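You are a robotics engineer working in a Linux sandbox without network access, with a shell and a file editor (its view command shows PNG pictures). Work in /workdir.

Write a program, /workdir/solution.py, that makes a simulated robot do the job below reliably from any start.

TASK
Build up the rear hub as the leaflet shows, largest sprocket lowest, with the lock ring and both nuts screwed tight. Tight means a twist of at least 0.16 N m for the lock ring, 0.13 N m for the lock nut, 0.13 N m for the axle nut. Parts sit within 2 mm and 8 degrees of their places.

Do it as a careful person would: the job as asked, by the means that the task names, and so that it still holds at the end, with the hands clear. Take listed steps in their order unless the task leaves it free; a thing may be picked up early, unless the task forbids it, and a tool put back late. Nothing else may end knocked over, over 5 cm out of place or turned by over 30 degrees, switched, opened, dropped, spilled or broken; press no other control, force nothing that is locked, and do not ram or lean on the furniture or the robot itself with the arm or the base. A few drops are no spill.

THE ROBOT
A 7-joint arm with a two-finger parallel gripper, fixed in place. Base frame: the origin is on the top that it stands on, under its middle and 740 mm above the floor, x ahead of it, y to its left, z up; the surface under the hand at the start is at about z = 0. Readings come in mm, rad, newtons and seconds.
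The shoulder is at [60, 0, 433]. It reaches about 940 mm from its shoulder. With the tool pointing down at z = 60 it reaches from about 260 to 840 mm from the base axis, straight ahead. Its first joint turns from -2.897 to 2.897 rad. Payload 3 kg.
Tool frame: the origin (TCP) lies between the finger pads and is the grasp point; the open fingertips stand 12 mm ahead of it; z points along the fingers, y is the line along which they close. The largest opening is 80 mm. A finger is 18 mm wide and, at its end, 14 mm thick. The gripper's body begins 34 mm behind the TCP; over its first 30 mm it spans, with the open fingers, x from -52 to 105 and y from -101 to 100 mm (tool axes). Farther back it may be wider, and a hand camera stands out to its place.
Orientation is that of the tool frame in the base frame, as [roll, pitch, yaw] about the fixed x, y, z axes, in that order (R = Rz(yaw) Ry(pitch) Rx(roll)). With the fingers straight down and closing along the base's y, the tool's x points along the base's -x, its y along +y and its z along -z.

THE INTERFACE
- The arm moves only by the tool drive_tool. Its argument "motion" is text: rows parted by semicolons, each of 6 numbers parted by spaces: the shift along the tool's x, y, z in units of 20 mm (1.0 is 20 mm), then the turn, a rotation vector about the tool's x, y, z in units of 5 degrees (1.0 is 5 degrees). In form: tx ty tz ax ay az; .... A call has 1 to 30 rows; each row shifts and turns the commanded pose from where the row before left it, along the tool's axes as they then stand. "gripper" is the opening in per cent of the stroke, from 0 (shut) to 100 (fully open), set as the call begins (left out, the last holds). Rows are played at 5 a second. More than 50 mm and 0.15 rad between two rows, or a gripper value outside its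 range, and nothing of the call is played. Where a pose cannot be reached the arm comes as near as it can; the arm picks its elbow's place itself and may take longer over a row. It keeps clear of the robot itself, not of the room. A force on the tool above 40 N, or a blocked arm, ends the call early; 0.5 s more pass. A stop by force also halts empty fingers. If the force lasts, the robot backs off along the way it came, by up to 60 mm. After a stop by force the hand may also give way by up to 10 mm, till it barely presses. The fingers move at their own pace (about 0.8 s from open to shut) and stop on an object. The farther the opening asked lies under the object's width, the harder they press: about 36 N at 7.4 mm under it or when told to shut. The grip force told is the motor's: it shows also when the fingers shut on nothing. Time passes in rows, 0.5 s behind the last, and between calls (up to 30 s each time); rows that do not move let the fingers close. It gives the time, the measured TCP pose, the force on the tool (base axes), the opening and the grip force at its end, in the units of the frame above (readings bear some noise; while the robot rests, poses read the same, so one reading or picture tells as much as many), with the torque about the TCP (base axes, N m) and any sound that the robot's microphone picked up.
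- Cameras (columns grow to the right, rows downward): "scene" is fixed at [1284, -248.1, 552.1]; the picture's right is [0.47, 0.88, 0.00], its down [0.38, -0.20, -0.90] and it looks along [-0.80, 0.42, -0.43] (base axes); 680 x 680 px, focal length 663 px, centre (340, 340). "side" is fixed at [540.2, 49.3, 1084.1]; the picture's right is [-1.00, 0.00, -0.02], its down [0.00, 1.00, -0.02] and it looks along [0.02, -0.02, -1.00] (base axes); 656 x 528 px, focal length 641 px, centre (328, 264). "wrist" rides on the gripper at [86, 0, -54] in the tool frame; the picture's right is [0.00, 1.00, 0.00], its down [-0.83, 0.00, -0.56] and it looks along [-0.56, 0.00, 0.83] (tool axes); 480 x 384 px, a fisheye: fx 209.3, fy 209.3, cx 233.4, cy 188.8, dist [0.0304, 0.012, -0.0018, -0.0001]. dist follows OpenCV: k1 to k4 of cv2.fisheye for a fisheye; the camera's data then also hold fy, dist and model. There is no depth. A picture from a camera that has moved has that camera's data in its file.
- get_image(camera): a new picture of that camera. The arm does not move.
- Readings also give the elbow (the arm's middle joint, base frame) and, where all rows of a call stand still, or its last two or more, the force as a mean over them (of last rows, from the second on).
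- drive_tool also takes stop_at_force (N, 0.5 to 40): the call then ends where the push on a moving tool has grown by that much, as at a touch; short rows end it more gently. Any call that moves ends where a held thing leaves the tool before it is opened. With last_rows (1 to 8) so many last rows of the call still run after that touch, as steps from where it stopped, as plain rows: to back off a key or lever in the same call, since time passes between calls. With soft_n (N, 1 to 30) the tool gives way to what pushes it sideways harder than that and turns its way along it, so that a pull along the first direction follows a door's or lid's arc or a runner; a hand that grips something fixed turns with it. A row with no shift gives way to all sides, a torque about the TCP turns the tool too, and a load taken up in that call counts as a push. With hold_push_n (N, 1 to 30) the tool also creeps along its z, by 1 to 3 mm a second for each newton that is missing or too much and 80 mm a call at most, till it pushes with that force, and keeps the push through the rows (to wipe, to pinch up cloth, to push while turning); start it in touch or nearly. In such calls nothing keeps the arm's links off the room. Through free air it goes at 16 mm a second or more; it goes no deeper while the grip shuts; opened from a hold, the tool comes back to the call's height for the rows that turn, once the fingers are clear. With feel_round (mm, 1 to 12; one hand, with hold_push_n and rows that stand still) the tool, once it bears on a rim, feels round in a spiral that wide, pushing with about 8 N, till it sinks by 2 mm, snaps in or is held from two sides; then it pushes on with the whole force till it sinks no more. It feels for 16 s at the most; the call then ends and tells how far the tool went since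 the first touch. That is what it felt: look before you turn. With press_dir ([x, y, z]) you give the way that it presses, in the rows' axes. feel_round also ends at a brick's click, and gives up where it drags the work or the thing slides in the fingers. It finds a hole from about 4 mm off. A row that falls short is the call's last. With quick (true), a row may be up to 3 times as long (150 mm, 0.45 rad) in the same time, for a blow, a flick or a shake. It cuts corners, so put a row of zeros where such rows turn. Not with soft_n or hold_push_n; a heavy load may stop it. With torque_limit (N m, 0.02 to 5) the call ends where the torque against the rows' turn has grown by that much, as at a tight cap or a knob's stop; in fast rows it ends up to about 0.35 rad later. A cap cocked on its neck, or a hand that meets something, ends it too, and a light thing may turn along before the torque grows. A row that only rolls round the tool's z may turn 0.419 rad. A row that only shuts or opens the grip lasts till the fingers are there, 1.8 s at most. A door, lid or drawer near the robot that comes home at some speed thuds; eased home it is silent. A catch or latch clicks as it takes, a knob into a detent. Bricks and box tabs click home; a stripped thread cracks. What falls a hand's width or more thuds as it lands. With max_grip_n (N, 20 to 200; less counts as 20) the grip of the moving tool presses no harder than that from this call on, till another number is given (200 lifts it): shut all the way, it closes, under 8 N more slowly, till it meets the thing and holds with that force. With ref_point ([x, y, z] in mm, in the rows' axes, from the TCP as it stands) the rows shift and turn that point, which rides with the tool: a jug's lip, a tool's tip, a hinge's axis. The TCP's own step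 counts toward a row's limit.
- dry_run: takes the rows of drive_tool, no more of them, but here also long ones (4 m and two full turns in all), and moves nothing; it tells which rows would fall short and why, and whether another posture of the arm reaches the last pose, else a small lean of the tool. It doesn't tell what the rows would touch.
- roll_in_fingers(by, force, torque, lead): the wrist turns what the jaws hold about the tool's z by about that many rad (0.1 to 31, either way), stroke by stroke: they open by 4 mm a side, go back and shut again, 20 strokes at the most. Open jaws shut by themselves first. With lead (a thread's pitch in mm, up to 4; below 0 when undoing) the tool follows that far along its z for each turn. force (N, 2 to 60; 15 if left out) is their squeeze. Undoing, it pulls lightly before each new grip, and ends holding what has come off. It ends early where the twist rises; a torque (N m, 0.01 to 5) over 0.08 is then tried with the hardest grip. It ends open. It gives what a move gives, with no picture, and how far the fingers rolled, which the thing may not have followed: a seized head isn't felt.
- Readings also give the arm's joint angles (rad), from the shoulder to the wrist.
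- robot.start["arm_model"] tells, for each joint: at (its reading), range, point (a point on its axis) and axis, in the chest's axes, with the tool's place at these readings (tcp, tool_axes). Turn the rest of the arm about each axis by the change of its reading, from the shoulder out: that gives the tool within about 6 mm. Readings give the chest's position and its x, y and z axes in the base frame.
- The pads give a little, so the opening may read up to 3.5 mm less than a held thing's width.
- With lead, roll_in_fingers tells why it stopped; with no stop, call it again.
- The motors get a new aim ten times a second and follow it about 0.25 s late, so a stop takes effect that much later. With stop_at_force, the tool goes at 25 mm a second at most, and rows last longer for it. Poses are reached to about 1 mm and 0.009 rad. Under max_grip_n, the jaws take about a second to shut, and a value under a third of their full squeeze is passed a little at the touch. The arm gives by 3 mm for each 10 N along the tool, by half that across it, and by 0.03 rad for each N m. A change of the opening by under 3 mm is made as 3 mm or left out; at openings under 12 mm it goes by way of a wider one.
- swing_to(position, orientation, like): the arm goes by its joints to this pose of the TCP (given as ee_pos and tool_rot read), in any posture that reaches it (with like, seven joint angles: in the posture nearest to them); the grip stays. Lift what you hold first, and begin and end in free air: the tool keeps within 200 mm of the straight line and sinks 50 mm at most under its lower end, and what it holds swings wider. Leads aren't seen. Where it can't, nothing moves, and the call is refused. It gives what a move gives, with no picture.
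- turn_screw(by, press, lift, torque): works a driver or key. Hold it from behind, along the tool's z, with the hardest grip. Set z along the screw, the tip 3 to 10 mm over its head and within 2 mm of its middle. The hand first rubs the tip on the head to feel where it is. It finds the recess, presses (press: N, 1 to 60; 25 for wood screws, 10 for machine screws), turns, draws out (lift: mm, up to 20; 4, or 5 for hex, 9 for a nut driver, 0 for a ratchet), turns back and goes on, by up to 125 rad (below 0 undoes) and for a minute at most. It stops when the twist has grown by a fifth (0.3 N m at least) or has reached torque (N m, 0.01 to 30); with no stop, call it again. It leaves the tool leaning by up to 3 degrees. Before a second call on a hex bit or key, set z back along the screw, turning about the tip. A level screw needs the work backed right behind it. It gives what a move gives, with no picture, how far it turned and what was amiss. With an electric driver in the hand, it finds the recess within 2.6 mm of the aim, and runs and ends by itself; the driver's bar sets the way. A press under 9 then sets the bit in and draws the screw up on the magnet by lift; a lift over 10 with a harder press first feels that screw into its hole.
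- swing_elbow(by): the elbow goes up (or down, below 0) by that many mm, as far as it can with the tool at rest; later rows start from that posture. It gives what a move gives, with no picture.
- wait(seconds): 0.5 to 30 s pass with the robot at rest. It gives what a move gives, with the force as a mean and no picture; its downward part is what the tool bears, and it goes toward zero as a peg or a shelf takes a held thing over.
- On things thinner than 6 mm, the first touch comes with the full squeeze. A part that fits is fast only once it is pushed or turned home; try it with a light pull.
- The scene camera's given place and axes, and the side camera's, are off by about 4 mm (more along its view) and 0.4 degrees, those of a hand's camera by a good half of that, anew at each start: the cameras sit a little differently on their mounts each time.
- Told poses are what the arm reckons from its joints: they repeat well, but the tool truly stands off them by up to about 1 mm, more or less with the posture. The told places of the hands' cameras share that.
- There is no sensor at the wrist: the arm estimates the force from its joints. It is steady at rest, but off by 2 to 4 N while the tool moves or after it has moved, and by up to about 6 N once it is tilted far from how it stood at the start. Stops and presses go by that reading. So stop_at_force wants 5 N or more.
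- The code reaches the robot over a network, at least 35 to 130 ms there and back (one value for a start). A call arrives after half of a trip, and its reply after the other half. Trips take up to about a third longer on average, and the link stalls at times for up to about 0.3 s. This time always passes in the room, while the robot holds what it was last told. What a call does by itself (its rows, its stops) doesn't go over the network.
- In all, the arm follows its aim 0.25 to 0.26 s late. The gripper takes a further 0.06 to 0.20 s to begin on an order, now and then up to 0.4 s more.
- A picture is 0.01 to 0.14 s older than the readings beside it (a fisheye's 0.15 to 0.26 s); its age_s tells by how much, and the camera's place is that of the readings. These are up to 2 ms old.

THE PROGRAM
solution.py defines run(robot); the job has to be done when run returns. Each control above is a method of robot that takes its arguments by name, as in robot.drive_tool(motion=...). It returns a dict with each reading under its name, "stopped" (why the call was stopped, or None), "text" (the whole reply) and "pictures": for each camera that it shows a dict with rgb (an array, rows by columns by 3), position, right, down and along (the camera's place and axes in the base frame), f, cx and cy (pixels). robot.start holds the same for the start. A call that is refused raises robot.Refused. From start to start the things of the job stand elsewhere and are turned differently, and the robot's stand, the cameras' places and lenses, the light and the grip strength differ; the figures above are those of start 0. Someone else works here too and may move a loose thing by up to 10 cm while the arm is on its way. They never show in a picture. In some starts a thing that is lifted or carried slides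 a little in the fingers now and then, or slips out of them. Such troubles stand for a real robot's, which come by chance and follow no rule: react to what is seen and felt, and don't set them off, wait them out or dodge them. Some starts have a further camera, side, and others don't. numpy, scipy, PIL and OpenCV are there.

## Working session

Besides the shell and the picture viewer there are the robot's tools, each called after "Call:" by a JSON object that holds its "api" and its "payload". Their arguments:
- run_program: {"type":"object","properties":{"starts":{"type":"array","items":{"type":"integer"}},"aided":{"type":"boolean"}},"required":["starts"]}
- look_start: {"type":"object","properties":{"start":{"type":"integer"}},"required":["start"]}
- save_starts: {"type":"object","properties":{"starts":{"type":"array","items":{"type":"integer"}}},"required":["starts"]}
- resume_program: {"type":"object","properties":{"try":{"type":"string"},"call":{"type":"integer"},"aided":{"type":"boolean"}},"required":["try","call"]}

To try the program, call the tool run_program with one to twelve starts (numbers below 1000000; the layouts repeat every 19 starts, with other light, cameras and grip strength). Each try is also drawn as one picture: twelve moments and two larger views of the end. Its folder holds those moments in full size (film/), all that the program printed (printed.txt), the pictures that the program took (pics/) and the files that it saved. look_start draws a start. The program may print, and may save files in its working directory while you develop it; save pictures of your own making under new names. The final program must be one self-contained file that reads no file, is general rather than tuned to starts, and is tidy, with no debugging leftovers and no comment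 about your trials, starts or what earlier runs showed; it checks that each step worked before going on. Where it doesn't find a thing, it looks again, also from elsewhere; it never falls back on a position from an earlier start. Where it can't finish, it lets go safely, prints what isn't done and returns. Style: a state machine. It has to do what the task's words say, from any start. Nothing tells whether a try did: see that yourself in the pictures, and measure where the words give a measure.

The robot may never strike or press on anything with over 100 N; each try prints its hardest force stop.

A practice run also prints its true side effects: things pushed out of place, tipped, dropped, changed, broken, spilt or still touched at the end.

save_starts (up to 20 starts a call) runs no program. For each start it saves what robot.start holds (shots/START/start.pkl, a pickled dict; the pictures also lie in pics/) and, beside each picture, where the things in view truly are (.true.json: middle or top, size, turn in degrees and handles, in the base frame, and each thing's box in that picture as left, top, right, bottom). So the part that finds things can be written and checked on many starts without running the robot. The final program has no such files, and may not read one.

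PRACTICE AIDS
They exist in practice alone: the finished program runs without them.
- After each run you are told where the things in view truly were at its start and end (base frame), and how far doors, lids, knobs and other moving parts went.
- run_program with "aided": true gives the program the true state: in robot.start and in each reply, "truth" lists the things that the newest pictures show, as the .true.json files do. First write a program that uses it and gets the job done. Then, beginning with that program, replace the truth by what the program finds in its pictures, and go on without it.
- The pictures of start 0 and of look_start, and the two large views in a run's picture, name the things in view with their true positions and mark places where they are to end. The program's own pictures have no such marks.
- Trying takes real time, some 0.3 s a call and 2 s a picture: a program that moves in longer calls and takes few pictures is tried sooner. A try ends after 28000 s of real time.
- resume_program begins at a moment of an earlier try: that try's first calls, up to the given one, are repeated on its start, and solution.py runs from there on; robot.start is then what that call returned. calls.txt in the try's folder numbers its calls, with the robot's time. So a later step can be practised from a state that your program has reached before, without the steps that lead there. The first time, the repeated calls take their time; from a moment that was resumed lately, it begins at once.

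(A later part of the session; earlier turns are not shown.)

```bash
cd /workdir && wc -l src/*.py && cat dev/build.sh && cat src/10_math.py src/30_arm.py
```

```text
    95 src/10_math.py
    88 src/20_camera.py
   215 src/22_fit.py
   123 src/25_parts.py
   160 src/27_find.py
   238 src/30_arm.py
   196 src/40_motion.py
    90 src/50_grips.py
  1059 src/60_job.py
  2264 total
#!/bin/bash
cd /workdir
python - "$@" <<'P'
import glob,re,sys
s=''.join(open(f).read() for f in sorted(glob.glob('src/*.py')))
states=sorted(set(re.findall(r'(?:return|:|else|state =) self\.(\w+)(?=[,}\s]|$)',s[s.index('class Job'):]))&set(re.findall(r'def (\w+)\(self\):',s[s.index('class Job'):])))
s+='\nSTATES_TO_LOG=%r\n'%states+open('dev/log.py').read()+''.join(open(f).read() for f in sys.argv[1:])
open('solution.py','w').write(s); print(states)
P
import functools
import itertools

import cv2
import numpy as np
from scipy import ndimage, optimize
from scipy.spatial.transform import Rotation

EX, EY, EZ = np.eye(3)
RNG = np.random.default_rng(1)


class Trouble(Exception):
    """A step did not work; the state machine decides what follows."""


# ---------------------------------------------------------------- geometry

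def unit(v):
    v = np.asarray(v, float)
    return v / np.maximum(np.linalg.norm(v, axis=-1, keepdims=True), 1e-12)


def turn(axis, degrees):
    return Rotation.from_rotvec(unit(axis) * np.radians(degrees)).as_matrix()


def rotvec(R):
    return Rotation.from_matrix(R).as_rotvec()


def rotmat(v):
    return Rotation.from_rotvec(v).as_matrix()


DOWN = np.diag([-1.0, 1.0, -1.0])


def heading(degrees):
    a = np.radians(degrees)
    return np.stack([np.cos(a), np.sin(a), 0 * a], -1)


def angle_between(a, b):
    return float(np.degrees(np.arccos(np.clip(unit(a) @ unit(b), -1, 1))))


def axes(z, x=None):
    """A rotation with the given z axis and its x axis as near to x as can be."""
    z = unit(z)
    if x is None:
        x = EX if abs(z[0]) < 0.9 else EY
    x = unit(x - z * (z @ x))
    return np.column_stack([x, np.cross(z, x), z])


def pose(p=(0, 0, 0), R=None):
    T = np.eye(4)
    T[:3, 3] = p
    if R is not None:
        T[:3, :3] = R
    return T


def inverse(T):
    return pose(-T[:3, :3].T @ T[:3, 3], T[:3, :3].T)


def apply(T, points):
    return np.asarray(points, float) @ T[:3, :3].T + T[:3, 3]


def shifted(T, by):
    return pose(T[:3, 3] + by, T[:3, :3])


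def turned(T, axis, degrees):
    return T @ pose(R=turn(axis, degrees))


def between(A, B, share):
    """The pose that lies this share of the way from A to B."""
    spin = rotvec(A[:3, :3].T @ B[:3, :3])
    return pose(A[:3, 3] + share * (B[:3, 3] - A[:3, 3]), A[:3, :3] @ rotmat(spin * share))


def gap(A, B):
    """Distance (mm) and angle (rad) between two poses."""
    return (float(np.linalg.norm(A[:3, 3] - B[:3, 3])),
            float(np.linalg.norm(rotvec(A[:3, :3].T @ B[:3, :3]))))


def circle(radius, z=0.0, count=36):
    return heading(np.arange(count) * 360.0 / count) * radius + EZ * z


# ---------------------------------------------------------------- the arm's model

LINKS = [(0, 0, 0), (0, 0, -1), (0, 316, 1), (82.5, 0, 1), (-82.5, 384, -1), (0, 0, 1), (88, 0, 1)]
JOINT_SIGN = np.array([1, 1, 1, -1, 1, -1, 1.0])
JOINT_ZERO = np.array([0, 0, 0, 0, 0, np.pi, np.pi / 4])
FLANGE_TO_TOOL = pose((0, 0, 207), turn(EZ, 135))
LINK_BALLS = {
    2: [(0, 0, -200, 62), (0, 0, -130, 62), (0, 0, -60, 62), (82, 60, 0, 60), (82, 20, 0, 60)],
    3: [(0, 0, 20, 60), (0, 0, 60, 60), (-82, 95, 0, 60), (-82, 55, 0, 60)],
    4: [(0, 35, 0, 55), (0, 60, 0, 55), (0, 84, 0, 54), (0, 0, -230, 58), (0, 35, -190, 54),
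        (0, 70, -145, 42), (0, 85, -105, 40), (0, 92, -60, 42)],
    5: [(0, 0, 9, 55), (45, 10, 0, 52), (88, 38, 0, 50), (88, 0, 0, 50), (88, -22, 0, 50)],
}


def hand_balls(opening):
    """Balls (x, y, z, radius) in the tool frame that fill the hand at this opening."""
    balls = [(0, y, -55, 21) for y in np.linspace(-80, 80, 15)]
    balls += [(0, y, -82, 29) for y in np.linspace(-72, 72, 9)]
    balls += [(x, y, -39, 5) for x in (-15, 0, 15) for y in np.linspace(-95, 95, 23)]
    balls += [(x, y, z, 8) for x in (-44, -32) for y in (-10, 0, 10) for z in (-55, -65, -75)]
    balls += [(92, 0, -64, 25), (66, 0, -78, 11), (48, 0, -85, 11), (0, 0, -130, 47), (0, 65, -115, 22)]
    balls += [(x, y, -135, 25) for x in (-15, 15) for y in (-45, -68)]
    finger = [(x, y, z, 2) for x in (-7, -3.5, 0, 3.5, 7) for y in (2, 7, 12) for z in (10, 5.5, 1, -3)]
    finger += [(x, y, z, 5) for x in (-5, 5) for y, z in ((10, -7), (15, -14), (20, -21), (20, -29))]
    balls += [(x, side * (y + opening / 2), z, r) for side in (-1, 1) for x, y, z, r in finger]
    return np.array(balls, float)


class Kinematics:
    """Forward and inverse kinematics for batches of postures."""

    def __init__(self, start):
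        self.shoulder = np.array(start['arm_model']['point'][0], float) + start['chest position']
        self.low, self.high = np.array(start['arm_model']['range'], float).T

    def frames(self, Q):
        Q = np.atleast_2d(Q) * JOINT_SIGN + JOINT_ZERO
        T, out = pose(self.shoulder), []
        for (a, d, twist), q in zip(LINKS, Q.T):
            c, s, flat = np.cos(q), np.sin(q), float(twist == 0)
            A = np.zeros((len(Q), 4, 4))
            A[:, 0, 0], A[:, 0, 1], A[:, 0, 3] = c, -s, a
            A[:, 1, 0], A[:, 1, 1], A[:, 1, 2], A[:, 1, 3] = s * flat, c * flat, -twist, -d * twist
            A[:, 2, 0], A[:, 2, 1], A[:, 2, 2], A[:, 2, 3] = s * twist, c * twist, flat, d * flat
            A[:, 3, 3] = 1
            T = T @ A
            out.append(T)
        return np.stack(out + [T @ FLANGE_TO_TOOL], 1)

    def tool(self, q):
        return self.frames(q)[0, -1]

    def stretch(self, T):
        """How far the wrist has to be from the shoulder at the least, as a share of the arm's length."""
        x, y, z = apply(inverse(T), self.shoulder)
        return np.hypot(np.hypot(x, y) - 88, z + 207) / 719

    def _error_and_jacobian(self, Q, T):
        F = self.frames(Q)
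        tip = F[:, 7]
        spin = rotvec(T[..., :3, :3] @ tip[:, :3, :3].transpose(0, 2, 1))
        error = np.hstack([(T[..., :3, 3] - tip[:, :3, 3]) / 400, spin])
        z = F[:, :7, :3, 2] * JOINT_SIGN[:, None]
        arm = (tip[:, None, :3, 3] - F[:, :7, :3, 3]) / 400
        return error, np.concatenate([np.cross(z, arm), z], 2).transpose(0, 2, 1)

    def solve(self, Q, T, rounds, damping=1e-5):
        """Least joint motion from Q to the tool pose T, and which postures got there."""
        for _ in range(rounds):
            error, J = self._error_and_jacobian(Q, T)
            JT = J.transpose(0, 2, 1)
            step = (JT @ np.linalg.solve(J @ JT + damping * np.eye(6), error[..., None]))[..., 0]
            step *= np.minimum(1, 0.5 / np.maximum(np.abs(step).max(1, keepdims=True), 1e-9))
            Q = np.clip(Q + step, self.low, self.high)
        return Q, np.abs(self._error_and_jacobian(Q, T)[0]).max(1) < 3e-3

    def postures(self, T, near=None, count=48):
        """Many elbow-up postures that reach T."""
        to = T[:3, 3] - 207 * T[:3, 2] - self.shoulder
        Q = RNG.uniform([-1, -0.5, -1.4, 1.3, -2.4, 0, self.low[6]], [1, 1, 1.4, 2.8, 2.4, 1.8, self.high[6]], (count, 7))
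        Q[:, 0] = np.clip(np.arctan2(to[1], to[0]) + 0.5 * Q[:, 0] - 0.6 * Q[:, 2], self.low[0], self.high[0])
        if near is not None:
            Q[:6] = near + RNG.normal(0, 0.2, (6, 7)) * (np.arange(6) > 0)[:, None]
        Q, ok = self.solve(Q, T, 22, 2e-3)
        return Q[ok & (np.abs(Q[:, 2]) < 1.9)]

    def follow(self, Q, poses):
        """The postures that the arm takes up along straight lines through the poses."""
        path, ok = [Q], np.ones(len(Q), bool)
        for A, B in zip(poses, poses[1:]):
            far, angle = gap(A, B)
            count = int(max(far / 25, angle / 0.15)) + 1
            for i in range(count):
                Q, there = self.solve(Q, between(A, B, (i + 1) / count), 2)
                ok &= there & (np.abs(Q - path[-1]).max(1) < 0.45)
                path.append(Q)
        return np.stack(path, 1), ok

    def slack(self, Q):
        """The least distance (rad) of any joint from its limits."""
        return np.minimum(Q - self.low, self.high - Q).min(-1)

    def dexterity(self, Q):
        """The Jacobian's least singular value: small where the arm is stretched out."""
        return np.linalg.svd(self._error_and_jacobian(Q, np.eye(4))[1], compute_uv=False)[:, -1]


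class Room:
    """What the robot may not touch: named lists of solids in the base frame."""

    def __init__(self, kin):
        self.kin = kin
        self.things = {
            'table': [box((-3000, -3000, -1000), (3000, 3000, 0))],
            'stand': [box((-203, -142, -2), (153, 222, 102))],
            'column': [tube(80, 100, 500).placed(pose(kin.shoulder * (1, 1, 0)))],
        }

    def solids(self, skip=()):
        return [solid for name, solids in self.things.items() if name not in skip for solid in solids]

    def distance(self, points, skip=()):
        """Signed distance of each point from the nearest solid; beyond 120 mm it is not exact."""
        flat = points.reshape(-1, 3).astype(np.float32)
        best = np.full(len(flat), 1e3, np.float32)
        low, high = flat.min(0), flat.max(0)
        for solid in self.solids(skip):
            centre = solid.T[:3, 3]
            if np.linalg.norm(centre - np.clip(centre, low, high)) < np.linalg.norm(solid.half) + 120:
                np.minimum(best, solid.distance(flat), out=best)
        return best.reshape(points.shape[:-1])

    def hand_clearance(self, T, balls, skip=()):
        """Clearance of balls that ride on the tool, for each of the tool poses T."""
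        T = np.asarray(T).reshape(-1, 4, 4)
        points = balls[:, :3] @ T[:, :3, :3].transpose(0, 2, 1) + T[:, None, :3, 3]
        return (self.distance(points, skip) - balls[:, 3]).min(1)

    def escape(self, T, balls):
        """The nearest pose in the open from which a straight line leads to T."""
        here = self.hand_clearance(T, balls)[0]
        best, best_merit = T, min(here, 26)
        ways = [EZ, -T[:3, 2], EZ - T[:3, 2]] + [heading(a) + 0.6 * EZ for a in range(0, 360, 45)]
        steps = np.arange(6, 130, 8)
        for way in unit(ways) if here < 24 else ():
            clear = self.hand_clearance([shifted(T, way * step) for step in steps], balls)
            merit = np.where(np.cumprod(clear > min(here - 0.5, 8)), np.minimum(clear, 28) - 0.04 * steps, -np.inf)
            if merit.max() > best_merit:
                best, best_merit = shifted(T, way * steps[merit.argmax()]), merit.max()
        return best

    def arm_clearance(self, Q):
        """Clearance of the arm's links from the room, and of the hand's camera from the forearm."""
        F = self.kin.frames(Q)
        best = np.full(len(F), 1e3)
        for link, balls in LINK_BALLS.items():
            balls = np.array(balls, float)
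            points = balls[:, :3] @ F[:, link, :3, :3].transpose(0, 2, 1) + F[:, link, None, :3, 3]
            skip = ('column',) if link < 4 else ()
            best = np.minimum(best, (self.distance(points, skip) - balls[:, 3]).min(1))
            if link == 4:
                for x, y in ((92, 0), (0, 80), (0, -80)):
                    corner = F[:, 7, :3, :] @ (x, y, -70, 1)
                    apart = np.linalg.norm(points - corner[:, None], axis=2) - balls[:, 3] - 25
                    best = np.minimum(best, apart.min(1) + 10)
        return best

    def best_posture(self, poses, near=None, count=48):
        """(merit, postures along the way) of the best start for straight moves through the poses."""
        Q = self.kin.postures(poses[0], near, count)
        if not len(Q):
            return -np.inf, None
        paths, ok = self.kin.follow(Q, poses)
        paths = paths[ok]
        if not len(paths):
            return -np.inf, None
        flat = paths.reshape(-1, 7)
        clear = self.arm_clearance(flat).reshape(paths.shape[:2]).min(1)
        slack = self.kin.slack(paths).min(1)
        nimble = self.kin.dexterity(flat).reshape(paths.shape[:2]).min(1)
        merit = np.minimum(clear, 35) / 35 + np.minimum(slack, 0.35) / 0.35 + np.minimum(nimble, 0.2) / 0.2
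        merit -= 0.1 * np.abs(paths[:, 0, 2]) + np.clip(np.abs(paths[:, :, 4]).max(1) - 1.7, 0, 1)
        if near is not None:
            merit -= 0.06 * np.abs(paths[:, 0] - near).sum(1)
        merit[(clear < 8) | (slack < 0.05) | (nimble < 0.03)] = -np.inf
        best = int(np.argmax(merit))
        return merit[best], paths[best]

    def _leg_is_free(self, a, b, balls, margins):
        count = int(np.abs(b - a).max() / 0.05) + 2
        Q = np.linspace(a, b, count)
        clear = np.minimum(self.arm_clearance(Q), self.hand_clearance(self.kin.frames(Q)[:, 7], balls))
        need = np.minimum(25, np.minimum(*[m + 60 * np.abs(Q - q).max(1) for q, m in margins]))
        return bool((clear > need).all())

    def _levelled(self, way):
        """The same way in short legs, with the tool's x axis kept level."""
        out = [way[0]]
        for a, b in zip(way, way[1:]):
            for q in np.linspace(a, b, int(np.abs(b - a).max() / 0.8) + 2)[1:]:
                T = self.kin.tool(q)
                x = unit(T[:3, 0] * (1, 1, 0))
                R = rotmat(np.cross(T[:3, 0], x)) @ T[:3, :3]
                out.append(self.kin.solve(q[None], pose(T[:3, 3], R), 8, 1e-3)[0][0])
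        return out[:-1] + [way[-1]]

    def _stays_level(self, way):
        Q = np.concatenate([np.linspace(a, b, 5) for a, b in zip(way, way[1:])])
        slope = np.abs(self.kin.frames(Q)[:, 7, 2, 0])
        return slope.max() < max(0.15, slope[0], slope[-1]) + 0.05

    def route(self, a, b, balls, level=False):
        """Postures from a to b between which straight joint moves are free."""
        margins = [(q, min(self.arm_clearance(q)[0], self.hand_clearance(self.kin.tool(q), balls)[0]) - 3) for q in (a, b)]

        def raised(q, by):
            return self.kin.solve(q[None], shifted(self.kin.tool(q), by * EZ), 8, 1e-2)[0][0]

        def detours():
            yield []
            for by in (80, 160, 260):
                up_a, up_middle, up_b = (raised(q, by) for q in (a, (a + b) / 2, b))
                yield from ([up_middle], [up_a], [up_b], [up_a, up_b], [up_a, raised(up_middle, by / 2), up_b])
            for _ in range(120):
                yield [np.clip(raised(q, RNG.uniform(40, 250)) + RNG.normal(0, 0.3, 7), self.kin.low + 0.05, self.kin.high - 0.05)
                       for q in (a, b)]

        for via in detours():
            way = [a] + via + [b]
            if level and not self._stays_level(way):
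                way = self._levelled(way)
                if not self._stays_level(way):
                    continue
            if all(self._leg_is_free(p, q, balls, margins) for p, q in zip(way, way[1:])):
                return way[1:]
        raise Trouble('no free way for the arm')
```

```bash
cd /workdir && cat src/25_parts.py src/40_motion.py
```

```text
# ---------------------------------------------------------------- the kit

BOARD_TOP, RIM, COLLAR, TIP = 8.8, 160.4, 168.5, 210.2
SPLINE, THREAD_PITCH, TABLE_EDGE = 40.0, 1.0, -230
STANDING = turn(EX, 90) @ turn(EZ, 5)
SMALL_SPOTS, SPACER_SPOTS = {'gold': 20, 'black': 14, 'grey': 9}, {'red': 20}


def rectangle(x, y):
    return [(-x, -y), (x, -y), (x, y), (-x, y)]


def repeated(count, angles, radii):
    """An outline made of the same few polar points, count times round."""
    around = (np.arange(count)[:, None] * 360.0 / count + angles).ravel()
    return heading(around) * np.tile(radii, count)[:, None]


def ring_shape(bore, *outside):
    """A turned ring: its bore and the (radius, height) points of its outside, from the bottom up."""
    low, high = outside[0][1], outside[-1][1]
    solids = [tube(min(a[0], b[0]), a[1], b[1], bore) for a, b in zip(outside, outside[1:]) if b[1] > a[1]]
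    middle = (bore, (low + high) / 2)
    return Shape(*solids).lathe(middle, (bore, low), *outside, (bore, high), middle)


def nut_shape(height):
    shape = Shape(tube(8.5, -height / 2, height / 2, 5.2))
    return shape.prism(circle(9.85, 0, 6), -height / 2, height / 2, True).prism(circle(5.3)[::-1], -height / 2, height / 2)


def sprocket_shape(teeth):
    pitch = 6.35 / np.sin(np.pi / teeth)
    phase = np.array([-0.4, -0.3, -0.2, -0.12, -0.04, 0.04, 0.12, 0.2, 0.3, 0.4, 0.5])
    rise = np.interp(np.abs(phase), [0.04, 0.12, 0.2, 0.3, 0.4, 0.5], [2.0, 0.9, -0.9, -2.8, -3.7, -3.9])
    shape = Shape().prism(repeated(teeth, phase * 360 / teeth, pitch + rise), -0.9, 0.9)
    shape.prism(repeated(9, [9, 9, 20, 31, 31, 40], [16.4, 17.6, 17.6, 17.6, 16.4, 16.4])[::-1], -0.9, 0.9)
    if teeth > 18:
        shape.holes(9, pitch - 13.9, 4.8, -0.9, 0.9, 20)
    elif teeth == 18:
        shape.holes(9, 25.1, 2.7, -0.9, 0.9, 20)
    return shape, pitch + 1.6


def hub_shape():
    shape = Shape(box((-55, -42, 9), (55, 42, 36)), box((-25.5, -15, 36), (25.5, 15, 52)), tube(13, 52, 120),
                  tube(28.5, 68.5, 71), tube(28.5, 119, 121), tube(22, 121, 126.5), tube(16.2, 126, RIM, 15.1),
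                  tube(15.1, 126, 152), tube(8.4, 152, COLLAR), tube(4.7, COLLAR, TIP))
    shape.prism(rectangle(54.6, 41.5), 9.5, 35.7, True).prism(rectangle(25.5, 15), 37, 52, True)
    shape.lathe((0, 70.4), (28.4, 70.4), (28.4, 70.6), (0, 70.6)).holes(18, 25, 1.1, 70.9, 71)
    shape.lathe((0, 120.3), (28.4, 120.3), (28.4, 120.5), (0, 120.5)).holes(18, 25, 1.1, 120.7, 120.8)
    shape.lathe((16.1, RIM - 1), (16.1, RIM), (15.1, RIM), (15.1, 155)).lathe((17.1, 130), (17.1, 158))
    shape.lathe((8.4, 153), (8.4, COLLAR), (0, COLLAR)).lathe((4.6, COLLAR + 1), (4.6, TIP - 2))
    return shape.lathe((4.0, TIP - 1), (4.0, TIP - 0.3), (0, TIP - 0.3))


class Part:
    """One part of the kit: its seat is the height of its origin on the finished hub."""

    def __init__(self, name, kind, shape, radius, seat, home=None, below=0.9, above=None, **facts):
        self.name, self.kind, self.shape, self.radius, self.seat, self.home = name, kind, shape, radius, seat, home
        self.below, self.above = below, below if above is None else above
        self.solids = shape.solids or [tube(radius, -self.below, self.above, 16.4)]
        self.teeth, self.look, self.twist, self.reach, self.soft = map(facts.get, ('teeth', 'look', 'twist', 'reach', 'soft'))
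        self.disc, self.small = kind in ('plate', 'cog'), kind in ('ring', 'nut')
        self.spins = np.arange(-3, 4) * 180 / self.teeth if self.teeth else (-10, 0, 10) if self.disc else (0,)
        self.pose, self.phase, self.tight, self.skip = None, 0.0, False, False
        self.trust, self.shade = 0.0, 0.0


def kit():
    """The parts in the leaflet's order; home is the pose of a part's holder on the board."""
    guard = Shape().prism(circle(62, 0, 120), -1, 1).prism(circle(17.6, 0, 60)[::-1], -1, 1).holes(12, 44, 5.4, -1, 1)
    parts = [Part('spoke guard', 'plate', guard, 62, 128.0, pose((-175, 95, 71), STANDING), 1.0)]
    slots = ((28, -205, 45), (24, -140, -2), (21, -225, -42), (18, -130, -78), (16, -225, -110), (14, -130, -145), (12, -215, -160))
    for i, (teeth, x, y) in enumerate(slots):
        shape, radius = sprocket_shape(teeth)
        parts.append(Part('%d tooth sprocket' % teeth, 'plate' if radius > 39 else 'cog', shape, radius, 129.9 + 4.95 * i,
                          pose((x, y, 9 + radius), STANDING), teeth=teeth))
        if i < 6:
            parts.append(Part('spacer %d' % (i + 1), 'spacer', ring_shape(17.7, (20.4, -1.5), (20.4, 1.5)), 20.5,
                              132.4 + 4.95 * i, pose((110 + 75 * (i % 3), 78 - 75 * (i // 3), 26.5)), 1.5, look='red'))
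    lock_ring = ring_shape(11.6, (14.7, -8.5), (14.7, -3.1), (19.8, -3.1), (19.8, 3.1))
    seal = ring_shape(5.3, (13.9, -2.4), (13.9, 2.4), (9.9, 5.3))
    return parts + [
        Part('lock ring', 'ring', lock_ring, 19.8, 164.2, None, 8.5, 3.1, look='gold', twist=0.16, reach=1.5),
        Part('dust seal', 'ring', seal, 13.9, 170.9, None, 2.4, 5.3, look='black', reach=0.5, soft=True),
        Part('axle sleeve', 'ring', ring_shape(5.5, (8.35, -5.5), (8.35, 5.5)), 8.35, 182.0, None, 5.5, look='grey', reach=2.5),
        Part('lock nut', 'nut', nut_shape(8), 8.5, 191.4, None, 4.0, look='grey', twist=0.13, reach=2.0),
        Part('washer', 'ring', ring_shape(5.4, (10.9, -1), (10.9, 1)), 10.9, 196.5, pose((185, -140, 19.5)), 1.0, look='grey', reach=3.0),
        Part('axle nut', 'nut', nut_shape(8), 8.5, 201.5, None, 4.0, look='grey', twist=0.13, reach=2.0)]


def leaflet_shape():
    return Shape().prism(np.add(rectangle(211, 149), (0, 154)), -0.1, 0.1)


def leaflet_pose(x):
    """The leaflet leans behind the board; x are its shifts, its turn and its lean from the middle of their ranges."""
    return pose((243 + x[0], 160 + x[1], 0), turn(EZ, 2 + x[2]) @ turn(EX, 59.5 + x[3]))


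def ground(points):
    """The height of the board or the table under points of the board's frame."""
    return BOARD_TOP * (np.abs(points[..., :2] - (0, -30)) < (300, 150)).all(-1)


def holders(parts):
    """The posts and slotted blocks on the board, in its frame."""
    solids = []
    for part in parts:
        if part.home is not None:
            foot = pose(part.home[:3, 3] * (1, 1, 0))
            if part.kind == 'spacer':
                solids += [box((-8, -19, 0), (8, 19, 25)).placed(foot), tube(17, 20, 27).placed(foot)]
            elif part.kind == 'ring':
                solids.append(tube(7, 0, 18.5).placed(foot))
            else:
                half = max(26, 0.62 * part.radius)
                solids += [box((-half, y, 0), (half, y + 5.5, 25)).placed(foot) for y in (-7, 1.5)]
    return solids


# ---------------------------------------------------------------- motion

class Arm:
    """Moves the hand, keeping track of its commanded pose (aim) and its measured one (T)."""

    def __init__(self, robot):
        self.robot = robot
        self.kin = Kinematics(robot.start)
        self.room = Room(self.kin)
        self._note(robot.start)
        self.aim = self.T
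        self.load, self.level = np.zeros((0, 4)), False
        self.mount = inverse(self.T) @ camera_pose(robot.start['pictures']['wrist'])

    def _note(self, reply):
        self.reply = reply
        self.T = pose(reply['ee_pos'], Rotation.from_euler('xyz', reply['tool_rot']).as_matrix())
        self.q = np.array(reply['joint angles'], float)
        self.opening = float(reply['opening'])
        return reply

    def balls(self, opening=None):
        return np.vstack([hand_balls(self.opening if opening is None else opening), self.load])

    def look(self, camera='wrist'):
        self.seen = self.robot.get_image(camera=camera)
        picture = Picture(self.seen['pictures'][camera])
        if camera == 'wrist':
            picture.tool, picture.T = self.T, self.T @ self.mount
        picture.opening = self.opening
        return picture

    def drive(self, *poses, step=45.0, rest=0, opening=None, **options):
        """Go along straight lines through the poses; tells whether the way was cut short."""
        way = [self.aim]
        for T in poses:
            start = way[-1]
            far, angle = gap(start, T)
            rolls = far < 1e-3 and np.linalg.norm(start[:3, 2] - T[:3, 2]) < 1e-5
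            count = int(max(far / step, angle / (0.41 if rolls else 0.14))) + 1
            way += [between(start, T, (i + 1) / count) for i in range(count)]
        way += [way[-1]] * rest
        if opening is not None:
            options['gripper'] = float(np.clip(opening / 0.8, 0, 100))
        for first in range(0, len(way) - 1, 30):
            part = way[first:first + 31]
            steps = [inverse(a) @ b for a, b in zip(part, part[1:])]
            rows = [np.r_[D[:3, 3] / 20, np.degrees(rotvec(D[:3, :3])) / 5] for D in steps]
            reply = self._note(self.robot.drive_tool(
                motion='; '.join(' '.join('%.5f' % v for v in row) for row in rows), **options))
            self.aim = part[-1]
            if reply['stopped']:
                self._resume_from(part, reply['stopped'])
                return True
        return False

    def _resume_from(self, way, why):
        if 'measured one' in why:
            self.aim = self.T
            return
        fine = [between(a, b, s) for a, b in zip(way, way[1:]) for s in np.linspace(0, 1, 21)]
        self.aim = min(fine, key=lambda T: np.dot(gap(T, self.T), (1, 100)))

    def move(self, *poses, **options):
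        """Drive through free air."""
        if self.drive(*poses, **options):
            raise Trouble('the arm was stopped: ' + self.reply['stopped'])

    def approach(self, *poses):
        """Drive through free air; where there is little room, slowly and ready to stop at a touch."""
        if len(poses) > 1:
            self.move(*poses[:-1])
        way = [between(self.aim, poses[-1], share) for share in (0.5, 1)]
        tight = self.room.hand_clearance(way, hand_balls(self.opening)).min() < 7
        self.move(poses[-1], rest=1, **({'stop_at_force': 15} if tight else {}))

    def settle(self, T, within=0.25, run_up=5 * EZ):
        """Ease down to T, and again with the error taken out: the joints' friction repeats itself."""
        aim = T
        for _ in range(4):
            if self.drive(*[shifted(aim, share * run_up) for share in (1, 0.55, 0.25, 0.08, 0)], rest=1):
                if 'force' not in self.reply['stopped']:
                    raise Trouble('the arm was stopped: ' + self.reply['stopped'])
                return self.move(shifted(T, 1.5 * unit(run_up)), rest=1)
            note('settle', self.T[:3, 3] - T[:3, 3], np.degrees(gap(self.T, T)[1]))
            if np.linalg.norm(np.cross(self.T[:3, 3] - T[:3, 3], unit(run_up))) < within:
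                break
            aim = T @ inverse(self.T) @ aim

    def push(self, by, force=6, step=1.5):
        """Go straight down by this much, or until something holds the tool up."""
        stopped = self.drive(shifted(self.aim, -by * EZ), step=step, stop_at_force=force)
        if stopped and 'left the tool' in self.reply['stopped']:
            raise Trouble('the part has left the fingers')
        return stopped

    def grip(self, opening, rest=2):
        self.drive(rest=rest, opening=opening)

    def feel(self, radius):
        """Let the tool feel round for a hole under what it holds, and push that in."""
        down = self.T[:3, :3].T @ -EZ
        self._note(self.robot.drive_tool(motion='0 0 0 0 0 0; 0 0 0 0 0 0', hold_push_n=6, feel_round=radius, press_dir=down.tolist()))
        self.aim = self.T

    def roll(self, by, force, torque):
        """Turn what lies between the jaws down a thread; tells how far, and why that ended."""
        reply = self._note(self.robot.roll_in_fingers(by=by, force=force, torque=torque, lead=THREAD_PITCH))
        self.aim = self.T
        return abs(float(reply['fingers rolled'])), reply['stopped'] or ''

    def _straight_is_free(self, poses):
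        way = [self.aim] + list(poses)
        path, ok = self.kin.follow(self.q[None], way)
        path = path[0]
        if not ok[0] or self.kin.slack(path[1:]).min() < 0.15 or self.kin.dexterity(path[1:]).min() < 0.08:
            return False
        if self.room.arm_clearance(path[1:]).min() < 15 or abs(path[-1, 2]) > 1.5:
            return False
        count = int(np.dot(gap(*way[:2]), (1 / 8, 20))) + 2
        leg = np.array([between(*way[:2], s) for s in np.linspace(0, 1, count)])
        if self.level and np.abs(leg[:, 2, 0]).max() > max(0.15, *np.abs(leg[[0, -1], 2, 0])) + 0.05:
            return False
        clear = self.room.hand_clearance(leg, self.balls())
        ramp = 2.0 * np.arange(count)
        return bool((clear > np.minimum(20, np.minimum(clear[0] - 1 + ramp, clear[-1] - 1 + ramp[::-1]))).all())

    def _swing(self, q, T, stride):
        route = self.room.route(self.q, q, self.balls(), self.level)
        start = self.q
        for goal in route:
            count = int(np.abs(goal - start).max() / stride) + 1
            for i in range(count):
                like = start + (goal - start) * (i + 1) / count
                P = T if goal is q and i == count - 1 else self.kin.tool(like)
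                reply = self._note(self.robot.swing_to(
                    position=P[:3, 3].tolist(), orientation=Rotation.from_matrix(P[:3, :3]).as_euler('xyz').tolist(),
                    like=like.tolist()))
                self.aim = self.T if reply['stopped'] else P
                if reply['stopped']:
                    raise Trouble('the arm was stopped: ' + reply['stopped'])
            start = goal

    def go(self, poses):
        """Get to the first pose in a posture from which the others can be reached in straight lines."""
        if self._straight_is_free(poses):
            return self.approach(poses[0])
        balls = self.balls()
        out = self.room.escape(self.aim, balls)
        if out is not self.aim and self.kin.follow(self.q[None], [self.aim, out])[1][0]:
            self.move(out)
        way = [self.room.escape(poses[0], balls)] + list(poses)
        if self._straight_is_free(way):
            return self.approach(*way[:2])
        for attempt in range(5):
            lead = way if attempt < 3 else way[1:]
            _, path = self.room.best_posture(lead, self.q)
            if path is None:
                continue
            try:
                self._swing(path[0], lead[0], (1.2, 1.2, 0.5, 2.5, 0.8)[attempt])
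            except self.robot.Refused:
                self.drive(shifted(self.aim, np.clip(350 - self.aim[2, 3], 0, 50) * EZ))
                continue
            return self.approach(poses[0])
        raise Trouble('the arm finds no way to its goal')

    def choose(self, options, enough=2.6):
        """Of (cost, poses, anything) the one that suits the arm best."""
        best, best_merit = None, -np.inf
        for option in sorted(options, key=lambda option: option[0]):
            if 3.0 - option[0] < best_merit:
                break
            merit = self.room.best_posture(option[1], self.q, 24)[0] - option[0]
            if merit > best_merit:
                best, best_merit = option, merit
            if merit + option[0] > enough:
                break
        if best is None:
            raise Trouble('out of reach')
        return best

    def view(self, target, eyes):
        """Take a wrist picture of the target from the first of the eye points that suits."""
        options, balls = [], self.balls()
        for rank, eye in enumerate(eyes):
            for roll, pitch in itertools.product(range(0, 360, 30), (0, 15, 30)):
                camera = pose(eye, axes(target - eye, EX) @ turn(EZ, roll) @ turn(EX, -pitch))
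                T = camera @ inverse(self.mount)
                lean = angle_between(T[:3, 2], -EZ)
                if self.room.hand_clearance(T, balls)[0] > 12:
                    options.append((0.3 * rank + 0.3 * gap(T, self.aim)[1] + lean / 200, [T]))
        self.go(self.choose(options, 2.3)[1])
        return self.look()
```

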